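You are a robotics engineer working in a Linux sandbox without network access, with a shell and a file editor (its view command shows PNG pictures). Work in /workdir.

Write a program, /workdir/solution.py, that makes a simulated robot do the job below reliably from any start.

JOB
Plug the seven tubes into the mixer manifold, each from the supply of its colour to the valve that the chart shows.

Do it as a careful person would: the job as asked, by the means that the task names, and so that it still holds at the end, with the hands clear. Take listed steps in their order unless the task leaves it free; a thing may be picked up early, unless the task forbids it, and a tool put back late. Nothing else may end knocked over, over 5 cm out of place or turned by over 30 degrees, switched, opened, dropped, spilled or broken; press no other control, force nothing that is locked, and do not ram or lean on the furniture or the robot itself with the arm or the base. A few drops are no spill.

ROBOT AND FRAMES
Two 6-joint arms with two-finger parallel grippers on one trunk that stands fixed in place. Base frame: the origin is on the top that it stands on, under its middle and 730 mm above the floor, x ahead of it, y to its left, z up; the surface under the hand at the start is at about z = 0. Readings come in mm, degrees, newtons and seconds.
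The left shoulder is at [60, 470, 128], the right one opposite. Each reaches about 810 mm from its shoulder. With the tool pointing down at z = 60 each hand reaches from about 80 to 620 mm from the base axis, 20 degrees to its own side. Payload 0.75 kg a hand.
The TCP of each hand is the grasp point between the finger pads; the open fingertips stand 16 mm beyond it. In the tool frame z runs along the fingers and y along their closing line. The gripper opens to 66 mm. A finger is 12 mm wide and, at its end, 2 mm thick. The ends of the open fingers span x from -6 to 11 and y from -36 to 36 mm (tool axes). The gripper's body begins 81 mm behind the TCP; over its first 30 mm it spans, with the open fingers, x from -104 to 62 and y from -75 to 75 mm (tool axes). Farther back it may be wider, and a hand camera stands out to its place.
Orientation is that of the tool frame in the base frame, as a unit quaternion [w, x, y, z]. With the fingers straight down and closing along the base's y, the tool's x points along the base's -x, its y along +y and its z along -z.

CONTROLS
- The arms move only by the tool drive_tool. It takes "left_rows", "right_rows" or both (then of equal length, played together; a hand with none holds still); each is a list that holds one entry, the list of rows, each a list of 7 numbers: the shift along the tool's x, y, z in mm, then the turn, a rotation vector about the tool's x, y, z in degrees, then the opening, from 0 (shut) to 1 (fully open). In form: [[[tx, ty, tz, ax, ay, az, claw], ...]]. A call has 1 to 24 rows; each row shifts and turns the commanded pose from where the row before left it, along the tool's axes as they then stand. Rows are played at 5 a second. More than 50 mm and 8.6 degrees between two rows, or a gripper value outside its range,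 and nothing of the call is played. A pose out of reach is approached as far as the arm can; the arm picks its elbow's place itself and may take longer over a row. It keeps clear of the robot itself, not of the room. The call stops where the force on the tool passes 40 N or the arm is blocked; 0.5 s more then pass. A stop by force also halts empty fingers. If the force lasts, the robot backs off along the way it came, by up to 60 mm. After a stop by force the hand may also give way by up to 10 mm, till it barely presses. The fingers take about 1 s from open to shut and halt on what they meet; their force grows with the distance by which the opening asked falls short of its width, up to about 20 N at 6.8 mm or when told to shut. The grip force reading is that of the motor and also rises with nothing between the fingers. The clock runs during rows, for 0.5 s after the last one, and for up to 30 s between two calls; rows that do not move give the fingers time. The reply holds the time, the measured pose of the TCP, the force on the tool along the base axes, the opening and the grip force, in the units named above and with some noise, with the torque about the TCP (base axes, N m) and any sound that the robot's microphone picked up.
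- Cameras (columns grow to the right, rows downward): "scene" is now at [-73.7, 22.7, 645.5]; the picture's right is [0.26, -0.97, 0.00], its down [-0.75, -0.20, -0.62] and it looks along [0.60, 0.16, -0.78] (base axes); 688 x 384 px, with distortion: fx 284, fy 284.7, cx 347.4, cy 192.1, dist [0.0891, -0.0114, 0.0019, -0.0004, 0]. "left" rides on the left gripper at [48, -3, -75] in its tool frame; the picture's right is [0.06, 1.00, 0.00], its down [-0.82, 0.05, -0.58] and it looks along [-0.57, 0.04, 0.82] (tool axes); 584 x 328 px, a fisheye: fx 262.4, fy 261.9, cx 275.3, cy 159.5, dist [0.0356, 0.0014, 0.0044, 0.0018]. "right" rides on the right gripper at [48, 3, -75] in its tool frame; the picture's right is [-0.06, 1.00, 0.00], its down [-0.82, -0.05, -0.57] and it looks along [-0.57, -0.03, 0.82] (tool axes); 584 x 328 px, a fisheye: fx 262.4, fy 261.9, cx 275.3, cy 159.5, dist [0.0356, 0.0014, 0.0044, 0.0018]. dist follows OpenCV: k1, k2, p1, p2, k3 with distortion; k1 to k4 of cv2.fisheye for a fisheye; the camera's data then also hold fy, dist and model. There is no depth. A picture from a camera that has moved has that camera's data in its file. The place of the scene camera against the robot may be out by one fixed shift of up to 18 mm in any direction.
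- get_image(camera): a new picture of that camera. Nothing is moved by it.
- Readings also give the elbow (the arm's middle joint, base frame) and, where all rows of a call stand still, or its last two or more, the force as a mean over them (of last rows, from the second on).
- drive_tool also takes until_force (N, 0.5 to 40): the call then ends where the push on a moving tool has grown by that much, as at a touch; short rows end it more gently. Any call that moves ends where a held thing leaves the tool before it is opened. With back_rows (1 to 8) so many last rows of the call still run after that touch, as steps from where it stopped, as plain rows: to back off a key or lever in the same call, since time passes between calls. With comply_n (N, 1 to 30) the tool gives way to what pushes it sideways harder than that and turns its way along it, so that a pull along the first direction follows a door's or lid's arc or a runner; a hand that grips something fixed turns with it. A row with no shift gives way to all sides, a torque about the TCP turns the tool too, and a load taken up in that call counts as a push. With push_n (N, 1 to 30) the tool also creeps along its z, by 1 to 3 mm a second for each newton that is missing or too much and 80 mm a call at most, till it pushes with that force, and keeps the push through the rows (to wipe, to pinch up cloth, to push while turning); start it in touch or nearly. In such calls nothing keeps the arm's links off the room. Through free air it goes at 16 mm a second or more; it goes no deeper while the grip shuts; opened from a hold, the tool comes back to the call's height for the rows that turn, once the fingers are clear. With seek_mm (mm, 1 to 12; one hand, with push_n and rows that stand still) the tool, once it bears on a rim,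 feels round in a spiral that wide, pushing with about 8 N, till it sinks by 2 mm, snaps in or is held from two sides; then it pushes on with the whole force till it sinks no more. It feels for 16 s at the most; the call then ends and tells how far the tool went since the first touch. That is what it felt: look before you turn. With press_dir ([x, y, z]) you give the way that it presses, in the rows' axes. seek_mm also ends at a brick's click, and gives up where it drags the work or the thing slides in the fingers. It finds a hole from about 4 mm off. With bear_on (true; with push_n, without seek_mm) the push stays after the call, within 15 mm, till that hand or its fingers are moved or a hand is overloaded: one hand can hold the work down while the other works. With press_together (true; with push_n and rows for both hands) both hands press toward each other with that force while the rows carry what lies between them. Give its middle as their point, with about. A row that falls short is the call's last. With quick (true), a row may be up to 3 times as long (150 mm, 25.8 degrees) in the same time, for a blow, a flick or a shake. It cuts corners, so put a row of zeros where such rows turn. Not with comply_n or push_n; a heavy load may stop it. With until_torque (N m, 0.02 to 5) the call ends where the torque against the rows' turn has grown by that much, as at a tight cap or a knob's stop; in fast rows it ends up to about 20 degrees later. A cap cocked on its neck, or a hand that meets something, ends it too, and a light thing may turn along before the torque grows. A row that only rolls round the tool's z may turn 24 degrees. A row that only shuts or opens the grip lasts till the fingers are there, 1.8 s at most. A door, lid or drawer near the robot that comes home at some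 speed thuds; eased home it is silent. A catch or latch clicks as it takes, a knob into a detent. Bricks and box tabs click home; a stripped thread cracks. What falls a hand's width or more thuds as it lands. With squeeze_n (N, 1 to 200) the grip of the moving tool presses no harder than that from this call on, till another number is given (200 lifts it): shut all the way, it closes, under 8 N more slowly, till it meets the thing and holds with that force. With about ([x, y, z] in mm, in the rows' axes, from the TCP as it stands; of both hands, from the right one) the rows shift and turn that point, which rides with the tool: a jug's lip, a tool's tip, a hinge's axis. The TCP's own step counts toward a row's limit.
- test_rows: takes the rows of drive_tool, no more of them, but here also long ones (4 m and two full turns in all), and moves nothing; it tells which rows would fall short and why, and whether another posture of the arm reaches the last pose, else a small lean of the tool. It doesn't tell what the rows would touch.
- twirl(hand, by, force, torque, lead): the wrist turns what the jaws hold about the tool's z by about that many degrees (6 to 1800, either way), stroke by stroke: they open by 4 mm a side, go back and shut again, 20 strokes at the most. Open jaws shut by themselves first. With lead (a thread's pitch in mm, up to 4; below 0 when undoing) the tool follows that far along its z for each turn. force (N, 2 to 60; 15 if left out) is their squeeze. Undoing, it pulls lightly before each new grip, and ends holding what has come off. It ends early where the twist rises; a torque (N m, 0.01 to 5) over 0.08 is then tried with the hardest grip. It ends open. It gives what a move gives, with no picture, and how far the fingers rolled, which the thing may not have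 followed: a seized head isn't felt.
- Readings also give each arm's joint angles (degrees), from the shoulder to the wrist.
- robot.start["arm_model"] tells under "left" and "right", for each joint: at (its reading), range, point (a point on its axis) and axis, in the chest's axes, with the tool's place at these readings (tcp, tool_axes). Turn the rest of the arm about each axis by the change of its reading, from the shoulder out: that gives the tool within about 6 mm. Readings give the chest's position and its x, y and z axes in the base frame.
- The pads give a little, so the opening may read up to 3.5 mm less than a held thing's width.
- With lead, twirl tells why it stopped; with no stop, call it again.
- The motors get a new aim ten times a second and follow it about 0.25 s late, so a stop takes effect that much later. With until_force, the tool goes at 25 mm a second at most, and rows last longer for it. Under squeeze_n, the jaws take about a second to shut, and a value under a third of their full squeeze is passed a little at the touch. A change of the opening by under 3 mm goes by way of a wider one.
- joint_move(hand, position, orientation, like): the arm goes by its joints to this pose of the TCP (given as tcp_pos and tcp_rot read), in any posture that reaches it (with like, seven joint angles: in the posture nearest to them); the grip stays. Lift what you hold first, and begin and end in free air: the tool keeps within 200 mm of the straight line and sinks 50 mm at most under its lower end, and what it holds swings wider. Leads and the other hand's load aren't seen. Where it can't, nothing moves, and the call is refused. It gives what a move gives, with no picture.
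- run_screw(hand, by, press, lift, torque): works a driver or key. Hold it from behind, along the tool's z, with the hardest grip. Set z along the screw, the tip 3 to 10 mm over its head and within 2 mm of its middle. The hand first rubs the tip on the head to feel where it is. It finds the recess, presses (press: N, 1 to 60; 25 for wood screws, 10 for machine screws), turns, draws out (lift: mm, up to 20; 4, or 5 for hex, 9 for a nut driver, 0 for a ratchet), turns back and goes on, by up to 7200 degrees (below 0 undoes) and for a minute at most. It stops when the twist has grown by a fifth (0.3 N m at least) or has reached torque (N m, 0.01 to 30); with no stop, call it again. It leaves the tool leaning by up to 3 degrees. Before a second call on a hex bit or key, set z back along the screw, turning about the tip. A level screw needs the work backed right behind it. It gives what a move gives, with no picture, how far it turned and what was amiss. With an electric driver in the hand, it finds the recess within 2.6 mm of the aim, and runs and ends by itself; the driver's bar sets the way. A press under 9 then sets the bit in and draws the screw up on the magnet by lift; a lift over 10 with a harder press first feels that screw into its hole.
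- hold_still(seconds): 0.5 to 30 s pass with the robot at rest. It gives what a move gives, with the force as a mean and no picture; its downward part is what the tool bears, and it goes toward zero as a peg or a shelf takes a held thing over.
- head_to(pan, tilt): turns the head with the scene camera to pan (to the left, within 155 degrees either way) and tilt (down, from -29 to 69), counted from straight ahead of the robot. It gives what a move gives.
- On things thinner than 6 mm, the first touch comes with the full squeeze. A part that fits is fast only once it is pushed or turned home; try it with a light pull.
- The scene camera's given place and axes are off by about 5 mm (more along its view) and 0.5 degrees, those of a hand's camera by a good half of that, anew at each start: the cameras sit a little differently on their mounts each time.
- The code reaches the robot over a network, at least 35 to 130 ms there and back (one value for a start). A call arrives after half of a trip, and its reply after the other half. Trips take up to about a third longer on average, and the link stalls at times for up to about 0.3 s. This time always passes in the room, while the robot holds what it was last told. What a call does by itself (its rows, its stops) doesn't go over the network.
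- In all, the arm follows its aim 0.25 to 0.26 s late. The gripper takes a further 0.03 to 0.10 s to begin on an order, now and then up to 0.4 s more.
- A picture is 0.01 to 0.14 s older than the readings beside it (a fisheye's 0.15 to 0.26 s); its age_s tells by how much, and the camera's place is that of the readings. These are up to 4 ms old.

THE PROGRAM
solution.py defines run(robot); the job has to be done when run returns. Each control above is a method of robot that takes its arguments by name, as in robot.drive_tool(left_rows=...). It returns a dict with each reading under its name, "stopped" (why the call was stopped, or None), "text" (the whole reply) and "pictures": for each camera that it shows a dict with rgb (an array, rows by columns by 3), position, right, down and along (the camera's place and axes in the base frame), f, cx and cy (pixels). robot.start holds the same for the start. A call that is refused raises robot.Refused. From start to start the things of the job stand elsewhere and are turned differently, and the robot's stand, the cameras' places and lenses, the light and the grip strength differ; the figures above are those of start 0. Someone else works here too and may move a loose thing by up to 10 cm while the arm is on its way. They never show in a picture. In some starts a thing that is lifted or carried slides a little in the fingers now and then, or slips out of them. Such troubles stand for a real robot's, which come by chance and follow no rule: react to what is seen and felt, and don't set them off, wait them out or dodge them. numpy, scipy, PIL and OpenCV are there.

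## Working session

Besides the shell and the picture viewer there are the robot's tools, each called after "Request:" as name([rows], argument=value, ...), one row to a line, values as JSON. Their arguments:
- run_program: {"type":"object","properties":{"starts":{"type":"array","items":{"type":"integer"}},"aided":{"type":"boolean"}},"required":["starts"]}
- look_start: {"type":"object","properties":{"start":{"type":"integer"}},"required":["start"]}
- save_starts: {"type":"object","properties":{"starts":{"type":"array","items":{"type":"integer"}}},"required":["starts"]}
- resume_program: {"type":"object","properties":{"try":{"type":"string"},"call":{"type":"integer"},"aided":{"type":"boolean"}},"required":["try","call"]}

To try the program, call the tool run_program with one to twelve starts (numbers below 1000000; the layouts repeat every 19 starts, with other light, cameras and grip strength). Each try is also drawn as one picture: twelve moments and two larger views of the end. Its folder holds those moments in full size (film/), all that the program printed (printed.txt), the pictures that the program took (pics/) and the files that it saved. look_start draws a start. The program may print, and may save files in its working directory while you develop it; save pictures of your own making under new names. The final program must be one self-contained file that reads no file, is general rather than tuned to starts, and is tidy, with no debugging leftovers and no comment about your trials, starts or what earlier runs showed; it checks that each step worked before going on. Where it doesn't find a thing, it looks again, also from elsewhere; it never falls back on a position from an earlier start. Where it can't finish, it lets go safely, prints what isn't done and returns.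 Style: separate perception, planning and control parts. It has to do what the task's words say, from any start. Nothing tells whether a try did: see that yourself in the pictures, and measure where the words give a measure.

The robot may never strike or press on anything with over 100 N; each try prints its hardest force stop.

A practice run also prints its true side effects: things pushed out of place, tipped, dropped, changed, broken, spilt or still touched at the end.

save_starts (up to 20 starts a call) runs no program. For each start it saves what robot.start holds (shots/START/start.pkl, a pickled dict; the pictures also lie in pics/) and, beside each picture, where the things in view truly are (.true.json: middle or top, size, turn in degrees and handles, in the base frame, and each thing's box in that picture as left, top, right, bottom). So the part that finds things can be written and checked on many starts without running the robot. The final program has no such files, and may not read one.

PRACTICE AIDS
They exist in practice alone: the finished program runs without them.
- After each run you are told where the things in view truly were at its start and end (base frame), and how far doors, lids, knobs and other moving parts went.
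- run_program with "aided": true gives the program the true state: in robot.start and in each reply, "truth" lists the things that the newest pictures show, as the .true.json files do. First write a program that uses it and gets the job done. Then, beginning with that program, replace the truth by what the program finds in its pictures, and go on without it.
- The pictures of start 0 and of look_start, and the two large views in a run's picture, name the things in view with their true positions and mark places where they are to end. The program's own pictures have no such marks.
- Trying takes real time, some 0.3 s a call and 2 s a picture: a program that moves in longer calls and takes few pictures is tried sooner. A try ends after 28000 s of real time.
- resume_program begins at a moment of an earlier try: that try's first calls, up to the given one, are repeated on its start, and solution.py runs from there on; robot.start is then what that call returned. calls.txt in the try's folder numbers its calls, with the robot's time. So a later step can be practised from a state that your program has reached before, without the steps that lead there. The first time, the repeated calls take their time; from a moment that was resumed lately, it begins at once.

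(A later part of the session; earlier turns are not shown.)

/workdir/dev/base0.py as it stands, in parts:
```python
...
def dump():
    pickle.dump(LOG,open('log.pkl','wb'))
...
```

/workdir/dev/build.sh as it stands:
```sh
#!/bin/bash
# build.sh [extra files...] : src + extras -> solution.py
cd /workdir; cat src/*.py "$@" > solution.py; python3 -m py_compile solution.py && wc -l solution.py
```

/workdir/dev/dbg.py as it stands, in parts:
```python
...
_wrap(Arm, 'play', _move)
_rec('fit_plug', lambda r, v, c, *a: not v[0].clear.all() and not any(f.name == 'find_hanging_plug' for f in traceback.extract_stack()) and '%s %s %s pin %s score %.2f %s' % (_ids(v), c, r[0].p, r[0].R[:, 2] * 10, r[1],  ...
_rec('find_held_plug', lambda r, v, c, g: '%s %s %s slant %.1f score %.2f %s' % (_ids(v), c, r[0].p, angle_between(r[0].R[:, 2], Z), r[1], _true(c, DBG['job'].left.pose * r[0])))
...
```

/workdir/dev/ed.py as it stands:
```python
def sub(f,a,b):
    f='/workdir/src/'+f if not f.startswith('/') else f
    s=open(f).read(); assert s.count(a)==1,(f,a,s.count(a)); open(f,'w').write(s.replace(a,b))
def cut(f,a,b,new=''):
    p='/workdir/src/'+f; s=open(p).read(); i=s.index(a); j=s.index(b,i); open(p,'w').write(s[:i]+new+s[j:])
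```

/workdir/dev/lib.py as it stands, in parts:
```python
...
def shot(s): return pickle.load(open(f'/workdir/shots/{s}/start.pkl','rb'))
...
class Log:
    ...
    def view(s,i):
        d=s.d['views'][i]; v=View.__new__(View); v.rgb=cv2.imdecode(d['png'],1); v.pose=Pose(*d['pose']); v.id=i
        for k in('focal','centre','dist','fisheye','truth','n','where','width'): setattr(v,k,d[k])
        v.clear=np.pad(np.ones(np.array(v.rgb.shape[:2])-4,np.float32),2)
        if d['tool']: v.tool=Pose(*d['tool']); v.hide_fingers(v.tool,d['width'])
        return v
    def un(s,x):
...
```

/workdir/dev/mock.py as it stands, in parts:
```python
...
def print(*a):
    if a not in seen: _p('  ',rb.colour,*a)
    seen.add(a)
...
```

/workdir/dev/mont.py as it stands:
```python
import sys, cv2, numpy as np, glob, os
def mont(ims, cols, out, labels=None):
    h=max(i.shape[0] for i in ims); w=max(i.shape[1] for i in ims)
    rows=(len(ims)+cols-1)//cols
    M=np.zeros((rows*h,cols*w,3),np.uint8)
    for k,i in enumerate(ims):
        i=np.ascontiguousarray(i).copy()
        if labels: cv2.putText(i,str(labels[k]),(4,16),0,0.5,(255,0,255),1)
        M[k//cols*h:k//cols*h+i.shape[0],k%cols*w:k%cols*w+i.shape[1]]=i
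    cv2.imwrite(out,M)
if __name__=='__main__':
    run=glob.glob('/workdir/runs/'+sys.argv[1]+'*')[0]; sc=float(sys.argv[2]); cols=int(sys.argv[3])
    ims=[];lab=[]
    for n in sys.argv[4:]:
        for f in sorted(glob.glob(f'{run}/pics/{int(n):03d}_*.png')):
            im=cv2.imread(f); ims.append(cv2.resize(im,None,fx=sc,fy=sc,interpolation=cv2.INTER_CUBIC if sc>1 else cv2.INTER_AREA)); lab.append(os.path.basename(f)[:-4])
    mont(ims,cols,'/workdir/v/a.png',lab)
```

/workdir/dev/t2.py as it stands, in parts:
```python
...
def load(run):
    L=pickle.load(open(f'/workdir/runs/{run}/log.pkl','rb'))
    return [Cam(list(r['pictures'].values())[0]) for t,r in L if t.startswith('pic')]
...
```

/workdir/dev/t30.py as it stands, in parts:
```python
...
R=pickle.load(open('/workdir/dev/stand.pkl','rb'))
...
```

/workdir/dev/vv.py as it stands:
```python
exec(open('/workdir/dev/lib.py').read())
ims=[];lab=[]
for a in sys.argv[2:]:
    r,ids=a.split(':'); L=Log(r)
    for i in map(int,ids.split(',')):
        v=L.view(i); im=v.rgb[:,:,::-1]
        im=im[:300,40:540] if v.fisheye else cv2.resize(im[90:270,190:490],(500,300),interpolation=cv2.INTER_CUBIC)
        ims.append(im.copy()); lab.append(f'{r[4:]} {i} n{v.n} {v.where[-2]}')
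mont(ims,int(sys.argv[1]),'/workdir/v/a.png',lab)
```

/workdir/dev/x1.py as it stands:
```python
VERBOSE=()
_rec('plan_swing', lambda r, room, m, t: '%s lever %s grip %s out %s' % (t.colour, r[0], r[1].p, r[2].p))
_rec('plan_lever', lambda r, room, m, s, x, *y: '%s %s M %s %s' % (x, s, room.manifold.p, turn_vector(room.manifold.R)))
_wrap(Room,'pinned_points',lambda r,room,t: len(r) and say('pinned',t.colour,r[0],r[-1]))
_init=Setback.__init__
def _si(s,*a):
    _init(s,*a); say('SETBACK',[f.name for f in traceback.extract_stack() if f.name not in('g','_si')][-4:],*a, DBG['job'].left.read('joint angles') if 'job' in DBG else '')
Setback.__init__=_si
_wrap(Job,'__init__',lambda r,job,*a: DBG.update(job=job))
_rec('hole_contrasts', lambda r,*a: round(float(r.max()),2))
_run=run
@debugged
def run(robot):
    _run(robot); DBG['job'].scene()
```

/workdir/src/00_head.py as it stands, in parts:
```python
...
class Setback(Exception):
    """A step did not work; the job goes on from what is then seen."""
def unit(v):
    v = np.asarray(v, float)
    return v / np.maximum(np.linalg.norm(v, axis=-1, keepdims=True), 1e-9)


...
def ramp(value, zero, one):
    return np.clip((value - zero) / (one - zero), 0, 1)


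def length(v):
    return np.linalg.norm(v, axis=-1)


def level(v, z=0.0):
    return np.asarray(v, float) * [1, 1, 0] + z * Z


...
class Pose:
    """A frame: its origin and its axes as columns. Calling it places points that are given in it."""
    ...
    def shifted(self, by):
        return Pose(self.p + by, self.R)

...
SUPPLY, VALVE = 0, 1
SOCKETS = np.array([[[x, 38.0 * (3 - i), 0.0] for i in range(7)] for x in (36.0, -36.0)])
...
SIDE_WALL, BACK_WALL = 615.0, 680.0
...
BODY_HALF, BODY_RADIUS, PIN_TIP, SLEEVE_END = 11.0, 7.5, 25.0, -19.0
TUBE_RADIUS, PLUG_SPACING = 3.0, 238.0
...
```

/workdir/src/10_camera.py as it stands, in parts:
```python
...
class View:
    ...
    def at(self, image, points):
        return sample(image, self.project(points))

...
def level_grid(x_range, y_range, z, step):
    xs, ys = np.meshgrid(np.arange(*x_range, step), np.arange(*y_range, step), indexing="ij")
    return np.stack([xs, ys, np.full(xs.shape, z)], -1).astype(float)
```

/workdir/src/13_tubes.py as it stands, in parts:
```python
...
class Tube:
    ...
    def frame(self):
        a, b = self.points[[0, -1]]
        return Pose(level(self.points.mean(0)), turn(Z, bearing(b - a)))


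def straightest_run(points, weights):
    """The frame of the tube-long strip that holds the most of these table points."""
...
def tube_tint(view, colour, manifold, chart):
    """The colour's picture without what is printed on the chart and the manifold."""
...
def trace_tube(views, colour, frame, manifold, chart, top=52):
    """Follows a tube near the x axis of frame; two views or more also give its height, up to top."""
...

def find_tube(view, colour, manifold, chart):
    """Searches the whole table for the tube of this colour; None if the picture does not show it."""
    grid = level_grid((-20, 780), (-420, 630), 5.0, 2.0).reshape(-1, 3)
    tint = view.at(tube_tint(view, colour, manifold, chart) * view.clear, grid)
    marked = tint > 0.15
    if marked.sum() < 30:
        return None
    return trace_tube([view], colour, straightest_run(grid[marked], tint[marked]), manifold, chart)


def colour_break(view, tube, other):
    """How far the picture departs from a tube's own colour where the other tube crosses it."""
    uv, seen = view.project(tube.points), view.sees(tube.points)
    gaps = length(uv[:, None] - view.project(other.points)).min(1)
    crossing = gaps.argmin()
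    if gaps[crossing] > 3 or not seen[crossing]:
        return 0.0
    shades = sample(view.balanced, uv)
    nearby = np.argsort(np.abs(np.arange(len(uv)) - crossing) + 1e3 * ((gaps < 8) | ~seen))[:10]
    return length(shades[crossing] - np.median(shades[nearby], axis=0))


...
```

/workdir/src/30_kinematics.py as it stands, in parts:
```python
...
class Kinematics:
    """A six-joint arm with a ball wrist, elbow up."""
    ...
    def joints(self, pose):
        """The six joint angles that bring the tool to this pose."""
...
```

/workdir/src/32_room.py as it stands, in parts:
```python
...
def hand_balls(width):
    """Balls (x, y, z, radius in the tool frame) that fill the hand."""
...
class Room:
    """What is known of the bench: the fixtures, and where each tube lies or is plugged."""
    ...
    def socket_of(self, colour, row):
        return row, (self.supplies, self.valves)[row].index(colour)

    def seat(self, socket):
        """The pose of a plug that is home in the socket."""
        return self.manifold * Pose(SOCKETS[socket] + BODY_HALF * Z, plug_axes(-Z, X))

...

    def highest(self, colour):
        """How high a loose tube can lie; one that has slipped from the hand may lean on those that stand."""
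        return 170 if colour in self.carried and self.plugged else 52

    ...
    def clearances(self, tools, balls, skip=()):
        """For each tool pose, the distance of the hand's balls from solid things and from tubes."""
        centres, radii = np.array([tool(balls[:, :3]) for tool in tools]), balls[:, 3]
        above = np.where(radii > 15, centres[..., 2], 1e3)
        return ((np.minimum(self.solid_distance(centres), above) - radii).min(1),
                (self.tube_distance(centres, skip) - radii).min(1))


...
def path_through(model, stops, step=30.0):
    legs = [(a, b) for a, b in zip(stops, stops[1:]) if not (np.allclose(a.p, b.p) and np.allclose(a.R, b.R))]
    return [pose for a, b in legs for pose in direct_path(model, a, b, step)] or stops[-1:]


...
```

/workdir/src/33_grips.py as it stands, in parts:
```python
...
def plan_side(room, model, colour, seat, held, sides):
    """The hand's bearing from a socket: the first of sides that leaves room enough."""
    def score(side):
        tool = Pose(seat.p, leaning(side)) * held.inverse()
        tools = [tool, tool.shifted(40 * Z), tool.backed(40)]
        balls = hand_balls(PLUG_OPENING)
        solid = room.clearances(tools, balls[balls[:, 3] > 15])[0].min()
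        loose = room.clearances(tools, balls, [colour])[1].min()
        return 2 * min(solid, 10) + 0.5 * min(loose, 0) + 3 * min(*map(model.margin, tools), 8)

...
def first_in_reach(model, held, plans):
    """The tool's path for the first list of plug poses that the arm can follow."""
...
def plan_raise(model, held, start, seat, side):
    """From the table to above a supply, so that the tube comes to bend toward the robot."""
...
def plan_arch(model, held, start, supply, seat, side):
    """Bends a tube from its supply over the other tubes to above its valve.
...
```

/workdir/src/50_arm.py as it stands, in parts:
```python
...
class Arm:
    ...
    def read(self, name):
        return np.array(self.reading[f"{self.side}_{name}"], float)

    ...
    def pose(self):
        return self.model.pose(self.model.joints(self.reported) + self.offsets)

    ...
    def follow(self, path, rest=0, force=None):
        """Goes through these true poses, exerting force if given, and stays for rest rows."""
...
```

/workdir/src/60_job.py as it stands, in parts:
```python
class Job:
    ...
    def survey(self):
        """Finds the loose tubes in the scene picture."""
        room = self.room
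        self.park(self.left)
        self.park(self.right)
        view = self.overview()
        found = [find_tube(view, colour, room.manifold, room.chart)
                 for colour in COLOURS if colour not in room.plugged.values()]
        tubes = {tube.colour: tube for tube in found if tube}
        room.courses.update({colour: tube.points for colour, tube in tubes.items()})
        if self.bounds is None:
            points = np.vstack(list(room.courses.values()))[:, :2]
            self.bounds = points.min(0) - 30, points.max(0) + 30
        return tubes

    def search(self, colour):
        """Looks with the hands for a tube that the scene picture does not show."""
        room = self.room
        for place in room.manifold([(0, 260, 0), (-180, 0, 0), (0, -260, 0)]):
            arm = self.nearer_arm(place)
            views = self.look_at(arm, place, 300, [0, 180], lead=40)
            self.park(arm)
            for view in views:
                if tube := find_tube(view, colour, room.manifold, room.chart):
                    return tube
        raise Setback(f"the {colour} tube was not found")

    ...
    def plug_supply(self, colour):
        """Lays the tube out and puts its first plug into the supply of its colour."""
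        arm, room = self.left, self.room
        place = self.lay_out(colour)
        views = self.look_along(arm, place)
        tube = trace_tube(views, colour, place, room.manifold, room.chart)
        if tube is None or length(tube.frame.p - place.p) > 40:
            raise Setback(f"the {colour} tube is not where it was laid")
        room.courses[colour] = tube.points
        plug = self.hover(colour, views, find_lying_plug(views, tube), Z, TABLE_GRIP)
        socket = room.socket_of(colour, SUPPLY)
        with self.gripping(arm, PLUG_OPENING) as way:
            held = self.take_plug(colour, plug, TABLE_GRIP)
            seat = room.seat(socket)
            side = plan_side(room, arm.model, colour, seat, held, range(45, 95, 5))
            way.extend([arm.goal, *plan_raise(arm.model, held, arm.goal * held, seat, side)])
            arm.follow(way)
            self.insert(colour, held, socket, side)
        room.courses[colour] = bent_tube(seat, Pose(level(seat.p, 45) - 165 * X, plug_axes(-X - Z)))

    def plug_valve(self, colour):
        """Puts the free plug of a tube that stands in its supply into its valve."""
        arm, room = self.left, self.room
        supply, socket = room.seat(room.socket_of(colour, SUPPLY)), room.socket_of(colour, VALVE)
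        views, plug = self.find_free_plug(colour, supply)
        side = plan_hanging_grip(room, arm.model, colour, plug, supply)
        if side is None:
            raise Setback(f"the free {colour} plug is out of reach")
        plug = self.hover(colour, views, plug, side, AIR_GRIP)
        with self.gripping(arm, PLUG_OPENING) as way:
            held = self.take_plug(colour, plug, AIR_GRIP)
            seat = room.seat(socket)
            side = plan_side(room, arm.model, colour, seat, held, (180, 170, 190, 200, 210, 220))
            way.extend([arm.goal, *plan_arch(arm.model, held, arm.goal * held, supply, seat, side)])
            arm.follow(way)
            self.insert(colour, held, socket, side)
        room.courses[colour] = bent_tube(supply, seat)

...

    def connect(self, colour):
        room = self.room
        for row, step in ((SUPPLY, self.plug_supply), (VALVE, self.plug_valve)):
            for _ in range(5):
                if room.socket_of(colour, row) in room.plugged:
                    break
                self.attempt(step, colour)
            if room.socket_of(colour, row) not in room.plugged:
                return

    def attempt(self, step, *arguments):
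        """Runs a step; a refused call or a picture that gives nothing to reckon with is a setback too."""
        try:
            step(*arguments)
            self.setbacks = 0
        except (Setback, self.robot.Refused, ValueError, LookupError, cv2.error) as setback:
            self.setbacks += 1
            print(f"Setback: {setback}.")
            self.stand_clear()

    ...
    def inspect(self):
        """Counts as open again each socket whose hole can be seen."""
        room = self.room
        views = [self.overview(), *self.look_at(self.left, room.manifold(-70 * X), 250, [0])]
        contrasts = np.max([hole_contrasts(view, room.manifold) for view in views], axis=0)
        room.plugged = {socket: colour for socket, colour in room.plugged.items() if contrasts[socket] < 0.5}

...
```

View /workdir/runs/055_start13/film.png

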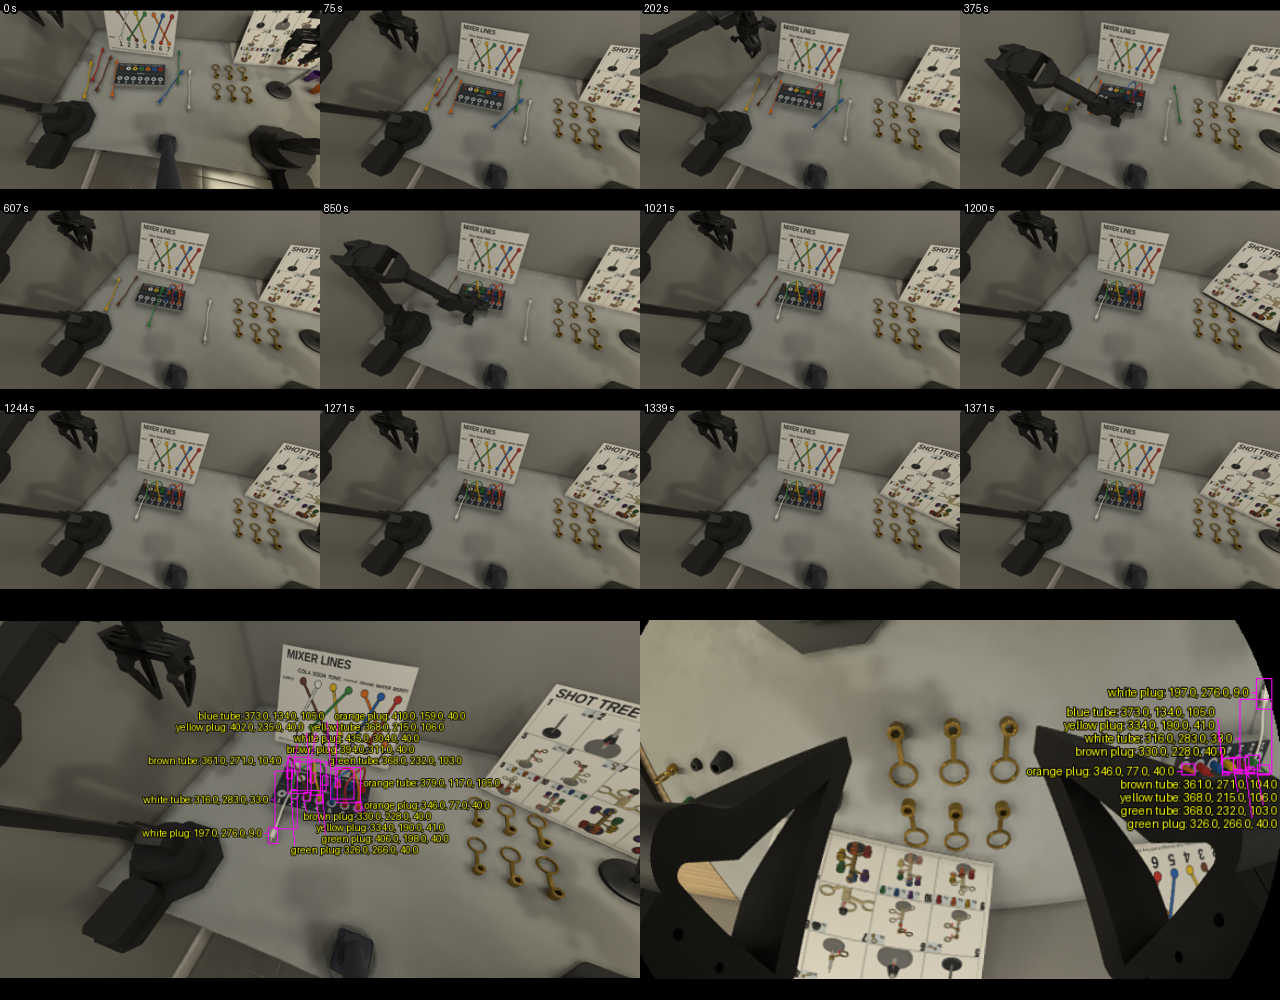

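```bash
cd /workdir && cat > dev/t73.py <<'E'
exec(open('dev/lib.py').read())
for run,lo in (('055_start13',590),('055_start11',555),('055_start9',575)):
    L=Log(run); print(run,[(n,len(a[0]),r and np.mean(r[2],0)[:2].round().astype(int).tolist()) for nm,n,a,r in L.d['calls'] if nm=='trace_tube' and a[1]=='white' and lo<n<lo+85])
L=Log('055_start5'); print([(i,v['n'],v['where'][-2][:6]) for i,v in enumerate(L.d['views']) if 680<v['n']<790])
E
python3 dev/t73.py; awk -F'[][ ]' '$2>684 && $2<785' runs/055_start5/printed.txt | cut -c1-150 | grep -v "^ "
```

```text
055_start13 [(601, 1, [223, 307]), (605, 2, [268, 289]), (627, 2, [194, 146]), (646, 1, [672, -400]), (650, 2, [653, -374]), (652, 1, [673, -400]), (657, 2, [618, -384]), (664, 1, [683, -393]), (669, 2, None), (672, 1, [715, -330])]
055_start11 [(564, 1, [230, 315]), (568, 2, [283, 302]), (591, 2, [195, 122]), (610, 1, [655, -400]), (618, 1, [677, -399]), (623, 2, None), (626, 1, [703, -324]), (631, 2, [777, -319]), (634, 1, [703, -324])]
055_start9 [(584, 1, [648, -400]), (589, 2, None), (592, 1, [699, -337]), (597, 2, None), (600, 1, [688, -339]), (604, 2, [674, -356]), (611, 1, [693, -334]), (615, 2, [679, -316]), (617, 1, [694, -335]), (656, 1, [695, -335])]
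[(154, 684, 'insert'), (155, 688, 'survey'), (156, 690, 'look_a'), (157, 692, 'look_a'), (158, 695, 'carry'), (159, 713, 'look_a'), (160, 715, 'look_a'), (161, 719, 'plug_s'), (162, 723, 'plug_s'), (163, 727, 'insert'), (164, 729, 'insert'), (165, 741, 'find_f'), (166, 744, 'find_f'), (167, 746, 'find_f'), (168, 749, 'find_f'), (169, 751, 'find_f'), (170, 754, 'plug_v'), (171, 758, 'plug_v'), (172, 763, 'insert'), (173, 764, 'look'), (174, 771, 'find_f'), (175, 774, 'reloca'), (176, 776, 'reloca'), (177, 779, 'find_f'), (178, 782, 'find_f'), (179, 784, 'find_f'), (180, 787, 'find_f'), (181, 789, 'find_f')]
[692 1092] plan_carry brown grip [188.  217.1  90.2] z [  0.   0. -10.] release [136.7 154.7  23. ] over 120
[715 1125] fit_plug [159, 160] brown [142.1 289.2   7.7] pin [-0.  10.   0.3] score 0.40 err [10.1 -1.9  0.8] tilt 92/90
[719 1134] fit_plug [159, 160, 161] brown [142.  289.4   7.6] pin [ 0.1 10.  -0.1] score 0.47 err [10.1 -1.6  0.6] tilt 89/90
[719 1134] fit_plug [159, 160, 161] brown [141.8 290.    7.5] pin [-0.  10.  -0.2] score 0.46 err [ 9.8 -1.   0.4] tilt 89/90
[719 1134] fit_plug [159, 160, 161] brown [141.9 290.    7.3] pin [-0.1 10.  -0.3] score 0.46 err [ 9.9 -1.   0.2] tilt 88/90
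[723 1140] find_held_plug [162] brown [ 0.1  0.1 14.7] slant 43.5 score 0.52 err [ 9.5 -1.2 -0.6] tilt 90/90
[727 1151] track_manifold (163, '[ 0.1 -0.3  0.1] [-0.1 -0.   0. ]')
[727 1151] find_held_plug [163] brown [-0.7  0.1 16.1] slant 46.6 score 0.56 err [ 9.9 -3.6 -0.7] tilt 10/9
[729 1152] track_manifold (164, '[-0.3 -0.4 -0.3] [-0.   0.2  0. ]')
[729 1152] find_held_plug [164] brown [-1.6  0.2 17.7] slant 43.6 score 0.63 err [ 8.8 -4.4 -3.2] tilt 3/2
[737 1160] heard: snap
[751 1186] find_hanging_plug az 132 dist 167 z 33 off [-2.2  6.2  1.2] [168, 169] err [10.5 -2.2  0.5] tilt 38/41
[754 1191] fit_plug [168, 169, 170] brown [211.4 410.   32.6] pin [-3.7  5.1 -7.7] score 0.79 err [10.3 -2.4  0.3] tilt 39/41
[754 1191] fit_plug [168, 169, 170] brown [211.5 410.   32.7] pin [-3.7  5.2 -7.7] score 0.79 err [10.4 -2.4  0.4] tilt 40/41
[754 1191] fit_plug [168, 169, 170] brown [211.4 410.   32.5] pin [-3.7  5.3 -7.6] score 0.79 err [10.3 -2.4  0.2] tilt 40/41
[758 1197] find_held_plug [171] brown [-1.1  0.2 11.9] slant 50.6 score 0.57 err [ 9.1 -1.3 -0.8] tilt 38/38
[759 1203] heard: pop
[763 1212] track_manifold (172, None)
[764 1212] SETBACK ['plug_valve', 'insert', 'look', 'sight_manifold'] the manifold is not where it was [ 85.6  -7.2   0.  137.7 -62.7  65.3 -59.7]
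[770 1232] heard: thud
[776 1242] track_manifold (175, '[-0.2  5.8  0.1] [-0.3 -0.1  1.4]')
[776 1242] track_manifold (176, '[-0.   0.1 -0.4] [0.2 0.2 0. ]')
[784 1257] SETBACK ['connect', 'attempt', 'plug_valve', 'find_free_plug'] the brown tube was not seen at its supply [  51.6   -7.4    0.    95.8  -14.
```

```bash
cd /workdir && python3 dev/vv.py 2 055_start5:166,171,172,173; sed -n '/^def plan_hanging_grip/,$p' src/33_grips.py | tail -n +15; cat > dev/t74.py <<'E'
exec(open('dev/lib.py').read())
L=Log('055_start5'); K=Kinematics(shot(0),'left')
for m in L.d['moves']:
    if 755<=m[1]<=766: print(m[0][0],m[1],K.pose(m[3]).p.round(),m[3].round(),'F',m[7],'w',m[9],'err',m[10].round())
E
python3 dev/t74.py
```

```text
def leaning(side, toward=0.0, degrees=0.0):
    """Axes of a plug with the hand at one bearing and the tube leaning toward another."""
    return turn(heading(toward + 90), degrees) @ plug_axes(-Z, heading(side))


def plan_side(room, model, colour, seat, held, sides):
    """The hand's bearing from a socket: the first of sides that leaves room enough."""
    def score(side):
        tool = Pose(seat.p, leaning(side)) * held.inverse()
        tools = [tool, tool.shifted(40 * Z), tool.backed(40)]
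        balls = hand_balls(PLUG_OPENING)
        solid = room.clearances(tools, balls[balls[:, 3] > 15])[0].min()
        loose = room.clearances(tools, balls, [colour])[1].min()
        return 2 * min(solid, 10) + 0.5 * min(loose, 0) + 3 * min(*map(model.margin, tools), 8)

    return max(sides, key=lambda side: score(side) - 0.1 * abs(side - sides[0]))


def first_in_reach(model, held, plans):
    """The tool's path for the first list of plug poses that the arm can follow."""
    best, chosen = 0.0, None
    for stops in plans:
        tools = [stop * held.inverse() for stop in stops]
        if np.abs(np.diff([model.joints(tool) for tool in tools], axis=0)).max() > 170:
            continue
        path = path_through(model, tools, step=14)
        margin = min(*map(model.margin, path[2:]), 4)
        if margin > best:
            best, chosen = margin, path
        if best == 4:
            break
    if chosen is None:
        raise Setback("the arm cannot bring the plug to its socket")
    return chosen


def plan_raise(model, held, start, seat, side):
    """From the table to above a supply, so that the tube comes to bend toward the robot."""
    return first_in_reach(model, held, (
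        [start, Pose(start.p + [15, -40, 110], turn(Z, yaw) @ start.R),
         Pose(np.array([max(start.p[0] + 60, 260), y, 200]), leaning(62, toward, 55)),
         Pose(np.array([seat.p[0] - 40, min(seat.p[1], y + 100), 230]), leaning(side + 10, 175, 35)),
         Pose(level(seat.p, 160), leaning(side, 170, 20)), Pose(seat.p + 55 * Z, leaning(side, 170, 8))]
        for yaw, toward, y in product((-10, -25, 0), (205, 220, 235), (120, 60))))


def plan_arch(model, held, start, supply, seat, side):
    """Bends a tube from its supply over the other tubes to above its valve.

    The plug goes round the supply and never across it, which would kink the tube.
    """
    out, toward = bearing(np.array([start.p, seat.p]) - supply.p) % 360

    def stop(way, distance, height, lean, twist):
        return Pose(level(supply.p, height) + distance * heading(way),
                    leaning(side + twist + 0.3 * (way - side), way + 180, lean))

    def stops(swing, lean, twist):
        arc = np.linspace((out + swing, lean), (toward, lean - 10), 2 + int(abs(out + swing - toward) / 60))
        return [start, stop(out + swing, 160, max(120, start.p[2] + 25), 55, twist),
                *(stop(way, 125, 175, tilt, twist) for way, tilt in arc),
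                stop(toward, length(seat.p - supply.p) + 15, 135, 20, twist / 2), Pose(seat.p + 55 * Z, leaning(side))]

    return first_in_reach(model, held, starmap(stops, product((0, 20, 40, -30), (70, 55), (0, 25, -25))))
l 755 [221. 419.  49.] [  5.  19. 124.  10.  95.  55.] F [1.  0.1 1.4] w 27.7 err [ 1. -1. -1.]
l 756 [212. 419.  46.] [  6.  18. 127.  11.  93.  55.] F [ 3.3 -0.2 -2.5] w 27.7 err [-0. -0.  1.]
l 757 [212. 418.  46.] [  5.  18. 127.  11.  93.  54.] F [ 2.3 -0.4  0.2] w 13.8 err [-0. -0.  1.]
l 761 [241. 224. 121.] [ 86.  -7. 138. -62.  65. -60.] F [-2.5 -0.7  7.3] w 13.8 err [-0.  1.  8.]
l 762 [241. 224. 121.] [ 86.  -7. 138. -63.  65. -60.] F [-1.8 -1.5  6.4] w 13.8 err [-0.  1.  7.]
```

View /workdir/v/a.png

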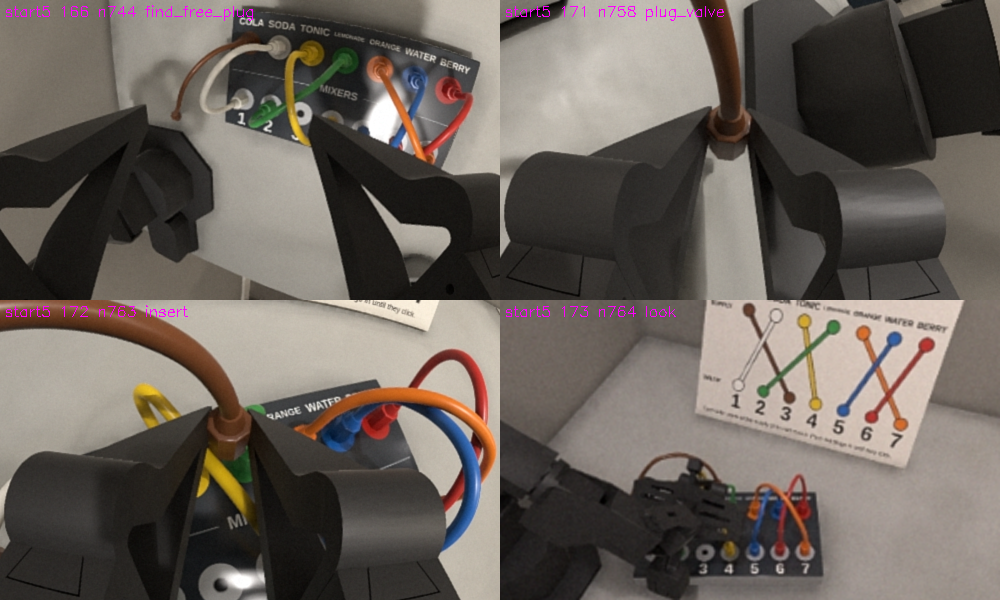

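```bash
cd /workdir && cat > dev/t75.py <<'E'
exec(open('dev/lib.py').read())
K=Kinematics(shot(0),'left'); out=[]
for d in sorted(glob.glob('runs/04[12]_*')+glob.glob('runs/05[345]_*')):
    L=Log(os.path.basename(d)); C=L.d['calls']; room=None; hang=False; M=None
    for nm,n,a,r in C:
        if nm=='plan_carry': room=L.un(a[0])
        if nm=='find_hanging_plug': hang=True
        if nm=='trace_tube': hang=False
        if nm=='find_held_plug' and hang:
            hang=False; c=a[1]; held=L.un(r)[0]; tool=Pose(*L.d['views'][a[0][0][1]]['tool'])
            out.append((L.name,n,c,room,held,tool))
pickle.dump(out,open('dev/arch.pkl','wb'))
E
python3 dev/t75.py; cat > dev/t76.py <<'E'
exec(open('dev/lib.py').read())
K=Kinematics(shot(0),'left'); E=[]
for name,n,c,room,held,tool in pickle.load(open('dev/arch.pkl','rb')):
    sup=room.seat(room.socket_of(c,SUPPLY)); seat=room.seat(room.socket_of(c,VALVE))
    side=plan_side(room,K,c,seat,held,(180,170,190,200,210,220))
    try: path=plan_arch(K,held,tool*held,sup,seat,side)
    except Setback: print(name,n,c,'no plan'); continue
    P=[t*held for t in path]; dist=np.array([length(p(SLEEVE_END*Z)-sup(SLEEVE_END*Z)) for p in P]); Q=np.array([K.joints(t) for t in [tool]+path])
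    e=[dist.max(),len(path),np.abs(np.diff(Q,axis=0)).max(),room.clearances(path,hand_balls(14))[0].min(),min(map(K.margin,path))]; E.append(e)
    if name=='055_start5' and n==758:
        print(e)
        for p,q,dd in list(zip(P,Q[1:],dist))[::4]: print(p.p.round(),p.R[:,2].round(1),q.round(),round(dd))
print(len(E)); print(np.percentile(E,[0,5,50,95,99,100],axis=0).round(1))
E
python3 dev/t76.py; sed -n 1,17p src/32_room.py; grep -c "heard: pop" runs/04[1-5]*/printed.txt runs/05*/printed.txt | grep -v ':0'
```

```text
054_start5 1073 green no plan
054_start5 1092 green no plan
[np.float64(164.57951899060447), 59, np.float64(6.343768412339827), np.float64(19.877339062973153), np.float64(4.261945607769576)]
[209. 410.  34.] [-0.3  0.5 -0.8] [  7.  17. 126.  11.  91.  52.] 158
[207. 403.  45.] [-0.   0.3 -0.9] [ 15.  13. 126.   8.  91.  31.] 161
[204. 397.  56.] [ 0.1  0.1 -1. ] [ 22.  10. 126.   4.  92.  10.] 163
[201. 390.  67.] [-0.  -0.2 -1. ] [ 30.   6. 127.   0.  92. -11.] 165
[197. 384.  78.] [-0.2 -0.3 -0.9] [ 37.   2. 127.  -4.  93. -32.] 164
[193. 377.  89.] [-0.4 -0.3 -0.8] [ 44.  -2. 128.  -8.  93. -53.] 161
[189. 371. 100.] [-0.6 -0.2 -0.7] [ 52.  -6. 129. -11.  93. -74.] 159
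[185. 365. 111.] [-0.8  0.1 -0.6] [ 59. -10. 130. -15.  93. -95.] 158
[188. 357. 131.] [-0.7  0.4 -0.5] [  63.  -12.  128.  -18.   96. -114.] 157
[213. 344. 175.] [-0.8  0.4 -0.3] [  57.   -4.  114.  -17.  109. -128.] 159
[203. 287. 175.] [-0.9  0.  -0.4] [  52.   -5.  108.    0.  103. -115.] 157
[217. 231. 175.] [-0.8 -0.4 -0.5] [  51.   -9.  108.    8.   87. -100.] 158
[229. 206. 163.] [-0.6 -0.5 -0.7] [ 59.  -8. 109.  -3.  78. -83.] 156
[232. 208. 140.] [-0.3 -0.3 -0.9] [ 74.  -6. 116. -27.  74. -68.] 146
[240. 214. 113.] [-0.1 -0.1 -1. ] [ 83.  -6. 130. -49.  67. -59.] 128
294
[[159.6  19.    6.2  -5.4   1.1]
 [162.2  21.    7.1  25.4   4.1]
 [163.6  28.    9.4  47.8  12.4]
 [170.1  34.   12.2  59.2  21.7]
 [177.1  36.1  12.7  61.2  24.9]
 [221.9  59.   13.2  62.2  25.3]]


# ---- Free space and paths ----

def box_distance(points, low, high):
    beyond = np.maximum(np.asarray(low) - points, points - np.asarray(high))
    return length(np.maximum(beyond, 0)) + np.minimum(beyond.max(-1), 0)


def hand_balls(width):
    """Balls (x, y, z, radius in the tool frame) that fill the hand."""
    finger = np.array([(-0.5, 1, 15, 2), (5.5, 1, 15, 2), (2.5, 2, 6, 5), (2.5, 5, -4, 8), (3, 9, -18, 11),
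                       (8, 14, -42, 17), (0, 22, -72, 21)]) + [0, width / 2, 0, 0]
    body = [(0, -28, -98, 30), (0, 28, -98, 30), (50, 0, -80, 16), (-82, 0, -108, 29), (-45, 0, -115, 24),
            (0, 0, -145, 36), (0, 0, -200, 42)]
    return np.vstack([finger, finger * [1, -1, 1, 1], body])

runs/055_start5/printed.txt:1
```

```bash
cd /workdir && cat > dev/t76.py <<'E'
exec(open('dev/lib.py').read())
K=Kinematics(shot(0),'left'); E=[]
for name,n,c,room,held,tool in pickle.load(open('dev/arch.pkl','rb')):
    sup=room.seat(room.socket_of(c,SUPPLY)); seat=room.seat(room.socket_of(c,VALVE))
    side=plan_side(room,K,c,seat,held,(180,170,190,200,210,220))
    try: path=plan_arch(K,held,tool*held,sup,seat,side)
    except Setback: print(name,n,c,'no plan',(tool*held).p-sup.p,K.joints(tool).round()); continue
    P=[t*held for t in path]; dist=np.array([length(p(-49*Z)-sup(-49*Z)) for p in P]); Q=np.array([K.joints(t) for t in [tool]+path])
    e=[dist[0],dist.max(),len(path),np.abs(np.diff(Q,axis=0)).max(),room.clearances(path,hand_balls(14))[0].min(),min(map(K.margin,path))]; E.append(e)
    if e[1]>156: print(name,n,c,np.round(e),dist.argmax())
print(len(E)); print(np.percentile(E,[0,5,50,90,95,99,100],axis=0).round(1))
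E
python3 dev/t76.py
```

```text
054_start2 318 blue [203. 203.  29.  11.  52.  18.] 0
054_start5 1073 green no plan [-120.9  -117.79   78.88] [ 65.  12.  94.  17.  69. -75.]
054_start5 1092 green no plan [-120.25 -118.75   79.6 ] [ 63.  12.  95.  21.  67. -79.]
055_start5 758 brown [143. 168.  59.   6.  20.   4.] 13
294
[[121.1 131.2  19.    6.2  -5.4   1.1]
 [123.3 134.2  21.    7.1  25.4   4.1]
 [126.7 135.8  28.    9.4  47.8  12.4]
 [131.4 137.9  32.   11.4  55.9  20.4]
 [133.5 142.7  34.   12.2  59.2  21.7]
 [135.2 150.1  36.1  12.7  61.2  24.9]
 [203.5 203.5  59.   13.2  62.2  25.3]]
```

```bash
cd /workdir && python3 - <<'E'
exec(open('dev/ed.py').read())
sub('33_grips.py','''def plan_side(room, model, colour, seat, held, sides):
    """The hand's bearing from a socket: the first of sides that leaves room enough."""''','''def plan_way(room, model, colour, seat, held, sides, path_to):
    """The hand's bearing from a socket, the first of sides with room enough and a path, and that path."""''')
sub('33_grips.py','''    return max(sides, key=lambda side: score(side) - 0.1 * abs(side - sides[0]))
''','''    for side in sorted(sides, key=lambda side: 0.1 * abs(side - sides[0]) - score(side)):
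        if path := path_to(side):
            return side, path
    raise Setback(f"the arm cannot bring the {colour} plug to its socket")
''')
sub('33_grips.py','''that the arm can follow."""''','''that the arm can follow; None if there is none."""''')
sub('33_grips.py','''    if chosen is None:
        raise Setback("the arm cannot bring the plug to its socket")
''','')
sub('33_grips.py','def first_in_reach(model, held, plans):','def first_in_reach(model, held, plans, adjust=lambda tool: tool):')
sub('33_grips.py','path = path_through(model, tools, step=14)','path = [adjust(tool) for tool in path_through(model, tools, step=14)]')
sub('33_grips.py','''    return first_in_reach(model, held, starmap(stops, product((0, 20, 40, -30), (70, 55), (0, 25, -25))))''','''    def slackened(tool):
        """The tool, brought so near the supply that the tube does not draw tight."""
        bend = (SLEEVE_END - 30) * Z
        span = supply(bend) - (tool * held)(bend)
        return tool.shifted(max(length(span) - 0.6 * PLUG_SPACING, 0) * unit(span))

    plans = starmap(stops, product((0, 20, 40, -30), (70, 55), (0, 25, -25)))
    return first_in_reach(model, held, plans, slackened)''')
sub('60_job.py','''            side = plan_side(room, arm.model, colour, seat, held, range(45, 95, 5))
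            way.extend([arm.goal, *plan_raise(arm.model, held, arm.goal * held, seat, side)])
''','''            side, path = plan_way(room, arm.model, colour, seat, held, range(45, 95, 5),
                                  partial(plan_raise, arm.model, held, arm.goal * held, seat))
            way.extend([arm.goal, *path])
''')
sub('60_job.py','''            side = plan_side(room, arm.model, colour, seat, held, (180, 170, 190, 200, 210, 220))
            way.extend([arm.goal, *plan_arch(arm.model, held, arm.goal * held, supply, seat, side)])
''','''            side, path = plan_way(room, arm.model, colour, seat, held, (180, 170, 190, 200, 210, 220),
                                  partial(plan_arch, arm.model, held, arm.goal * held, supply, seat))
            way.extend([arm.goal, *path])
''')
cut('60_job.py','    def connect(self, colour):','    def attempt(self','''    def connect(self, colour):
        for _ in range(9):
            if self.room.socket_of(colour, VALVE) not in self.room.plugged:
                self.attempt(self.plug_next_end, colour)

    def plug_next_end(self, colour):
        if self.setbacks and self.room.plugged:
            self.inspect()
        if self.room.socket_of(colour, SUPPLY) in self.room.plugged:
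            self.plug_valve(colour)
        else:
            self.plug_supply(colour)

''')
sub('60_job.py','''find_tube(view, colour, room.manifold, room.chart)
                 for''','''find_tube(view, colour, room.manifold, room.chart, room.whereabouts(colour))
                 for''')
sub('60_job.py','''find_tube(view, colour, room.manifold, room.chart):''','''find_tube(view, colour, room.manifold, room.chart, room.whereabouts(colour)):''')
sub('32_room.py','''    def highest(self''','''    def whereabouts(self, colour):
        """Points near which a tube is looked for: the manifold, and its last known course."""
        return np.vstack([self.manifold(SOCKETS[VALVE]), self.courses.get(colour, self.manifold.p)])

    def highest(self''')
cut('13_tubes.py','def find_tube(','def colour_break(','''def find_tube(view, colour, manifold, chart, whereabouts):
    """Searches the table for the tube of this colour, first near these points; None if it is not seen."""
    grid = level_grid((-20, BACK_WALL), (-420, 630), 5.0, 2.0).reshape(-1, 3)
    tint = view.at(tube_tint(view, colour, manifold, chart) * view.clear, grid)
    marked = tint > 0.15
    if marked.sum() < 30:
        return None
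    nearness = 0.15 + ramp(cKDTree(whereabouts).query(grid[marked])[0], 450, 250)
    return trace_tube([view], colour, straightest_run(grid[marked], nearness * tint[marked]), manifold, chart)


''')
E
sed -n '/def connect/,/def stand_clear/p' src/60_job.py | head -20; cat > dev/t77.py <<'E'
exec(open('/workdir/dev/lib.py').read())
from multiprocessing import Pool
def job(d):
    L=Log(os.path.basename(d)); out=[]; last={}
    for nm,n,a,r in L.d['calls']:
        if nm!='trace_tube': continue
        c=a[1]
        if len(a[0])==1 and (c=='white' or n<40):
            b=L.un(a); room=Room(); room.manifold=b[3]; room.courses=last
            T=find_tube(b[0][0],c,b[3],b[4],room.whereabouts(c)); old=L.un(r)
            tr=[t['centre'] for t in b[0][0].truth if t['name']==c+' tube']
            out.append((L.name,n,c,T and T.frame.p,old and old.frame.p,tr))
        if r and r[2][:,0].mean()<600: last[c]=r[2]
    return out
if __name__=='__main__':
    cv2.setNumThreads(0)
    R=sum(Pool(2).map(job,sorted(glob.glob('/workdir/runs/04[12]_*')+glob.glob('/workdir/runs/05[345]_*'))),[]); print(len(R)); k=0
    for nm,n,c,a,b,tr in R:
        if a is None or b is None or length(a-b)>12:
            k+=1
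            if a is None or not tr or length(level(a-tr[0]))>45: print(nm,n,c,a,b,tr)
    print(k,'changed')
E
time python3 dev/t77.py | cut -c1-150 | tail -30
```

```text
    def connect(self, colour):
        for _ in range(9):
            if self.room.socket_of(colour, VALVE) not in self.room.plugged:
                self.attempt(self.plug_next_end, colour)

    def plug_next_end(self, colour):
        if self.setbacks and self.room.plugged:
            self.inspect()
        if self.room.socket_of(colour, SUPPLY) in self.room.plugged:
            self.plug_valve(colour)
        else:
            self.plug_supply(colour)

    def attempt(self, step, *arguments):
        """Runs a step; a refused call or a picture that gives nothing to reckon with is a setback too."""
        try:
            step(*arguments)
            self.setbacks = 0
        except (Setback, self.robot.Refused, ValueError, LookupError, cv2.error) as setback:
            self.setbacks += 1
055_start11 626 white [226.76 237.47   0.  ] [ 703.12 -324.35    0.  ] [[295.0, 228.0, 69.0]]
055_start11 634 white [226.77 237.49   0.  ] [ 703.17 -324.4     0.  ] [[295.0, 228.0, 69.0]]
055_start11 728 white [229.2  216.22   0.  ] [ 704.   -324.66    0.  ] [[275.0, 210.0, 30.0]]
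055_start11 729 white [229.2  216.22   0.  ] [ 703.12 -324.13    0.  ] [[275.0, 210.0, 30.0]]
055_start11 735 white [229.2  216.22   0.  ] [ 703.94 -324.77    0.  ] [[275.0, 210.0, 30.0]]
055_start11 741 white [229.2  216.22   0.  ] [ 703.08 -324.23    0.  ] [[275.0, 210.0, 30.0]]
055_start11 749 white [229.2  216.22   0.  ] [ 696.33 -327.38    0.  ] [[275.0, 210.0, 30.0]]
055_start13 646 white [227.75 275.07   0.  ] [ 672.09 -399.85    0.  ] [[316.0, 282.0, 32.0]]
055_start13 652 white [226.9  274.87   0.  ] [ 673.31 -400.47    0.  ] [[316.0, 282.0, 32.0]]
055_start13 664 white [227.24 274.53   0.  ] [ 683.12 -392.84    0.  ] [[316.0, 282.0, 32.0]]
055_start13 672 white [226.74 274.87   0.  ] [ 714.77 -330.17    0.  ] [[316.0, 282.0, 32.0]]
055_start13 764 white [229.4 281.3   0. ] [ 714.53 -329.89    0.  ] [[316.0, 283.0, 33.0]]
055_start13 765 white [227.52 281.28   0.  ] [ 711.75 -328.89    0.  ] [[316.0, 283.0, 33.0]]
055_start13 771 white [226.67 280.95   0.  ] [ 712.15 -329.07    0.  ] [[316.0, 283.0, 33.0]]
055_start13 777 white [226.46 280.59   0.  ] [ 713.3  -329.52    0.  ] [[316.0, 283.0, 33.0]]
055_start13 786 white [226.77 280.9    0.  ] [ 683.91 -375.65    0.  ] [[316.0, 283.0, 33.0]]
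055_start13 794 white [228.93 281.32   0.  ] [ 693.46 -334.38    0.  ] [[316.0, 283.0, 33.0]]
055_start13 808 white [229.4  281.34   0.  ] [ 694.09 -334.75    0.  ] [[316.0, 283.0, 33.0]]
055_start13 809 white [227.6  280.94   0.  ] [ 694.23 -334.69    0.  ] [[316.0, 283.0, 33.0]]
055_start13 817 white [229.1 281.2   0. ] [ 693.65 -319.94    0.  ] [[316.0, 283.0, 33.0]]
055_start13 829 white [229.23 281.42   0.  ] [ 700.38 -314.36    0.  ] [[316.0, 283.0, 33.0]]
055_start13 837 white [226.45 280.71   0.  ] [ 691.78 -304.77    0.  ] [[316.0, 283.0, 33.0]]
055_start13 843 white [229.42 281.16   0.  ] [ 699.42 -307.87    0.  ] [[316.0, 283.0, 33.0]]
055_start9 584 white [198.9  194.78   0.  ] [ 647.61 -399.57    0.  ] [[301.0, 217.0, 98.0]]
055_start9 592 white [198.78 192.23   0.  ] [ 698.95 -336.69    0.  ] [[301.0, 217.0, 98.0]]
055_start9 600 white [199.35 192.73   0.  ] [ 688.35 -339.37    0.  ] [[301.0, 217.0, 98.0]]
055_start9 611 white [198.59 192.72   0.  ] [ 692.57 -334.12    0.  ] [[301.0, 217.0, 98.0]]
055_start9 617 white [199.51 193.07   0.  ] [ 694.17 -334.78    0.  ] [[301.0, 217.0, 98.0]]
055_start9 656 white [199.4  190.88   0.  ] [ 695.06 -335.3     0.  ] [[301.0, 218.0, 98.0]]
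51 changed
real	2m1.331s
user	3m48.348s
sys	0m8.100s
```

```bash
cd /workdir && sed -i 's/if a is None or not tr or length(level(a-tr\[0\]))>45: print/if nm[:3] not in ("054","055") or a is None or (tr and length(level(a-tr[0]))>110): print/' dev/t77.py && python3 dev/t77.py | cut -c1-150 | tail -14; sed -i 's/^    side=plan_side.*//; s/try: path=plan_arch(K,held,tool\*held,sup,seat,side)/try: side,path=plan_way(room,K,c,seat,held,(180,170,190,200,210,220),partial(plan_arch,K,held,tool*held,sup,seat))/; s/if e\[1\]>156/if e[1]>143 or e[2]>40 or e[5]<3/' dev/t76.py; python3 dev/t76.py
```

```text
891
51 changed
041_start1339 349 green [131. 135.  34.  11.  37.   2.] 29
042_start141 494 green [131. 143.  41.  11.  60.   2.] 4
042_start141 663 white [126. 136.  26.  11.  51.   1.] 14
042_start160 739 white [128. 135.  26.  10.  48.   3.] 14
042_start24 532 white [128. 135.  28.   8.  59.   3.] 16
054_start5 785 white [128. 135.  25.   8.  17.   2.] 13
054_start9 526 green [126. 135.  34.  11.  34.   3.] 29
055_start5 758 brown [143. 143.  59.   6.  21.   4.] 5
055_start9 392 green [125. 136.  33.  12.  40.   2.] 28
296
[[121.1 131.2  19.    6.2  -5.4   1.1]
 [123.3 134.2  21.    7.1  25.4   4. ]
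 [126.7 135.8  28.    9.4  47.8  12.3]
 [131.7 138.3  32.   11.4  56.3  20.4]
 [133.6 142.8  34.   12.3  59.4  21.7]
 [135.2 142.8  36.1  13.   61.3  24.9]
 [142.8 142.8  59.   13.5  62.2  25.3]]
```

```bash
cd /workdir && sed -i "s/^_rec('fit_plug', lambda r, v, c, \*a: not v\[0\].clear.all() and not any(f.name == 'find_hanging_plug'/_rec('refit_plug', lambda r, v, c, g: '%s %s moved %s %s' % (_ids(v), c, r.p - g.p, _true(c, r)))\n_rec('fit_plug', lambda r, v, c, *a: not v[0].clear.all() and not any(f.name in ('find_hanging_plug', 'refit_plug')/" dev/dbg.py; bash dev/build.sh dev/dbg.py dev/x1.py dev/x7.py; cp -r src keep/src_056; awk 'length>120' src/*.py
```

```text
2042 solution.py
```

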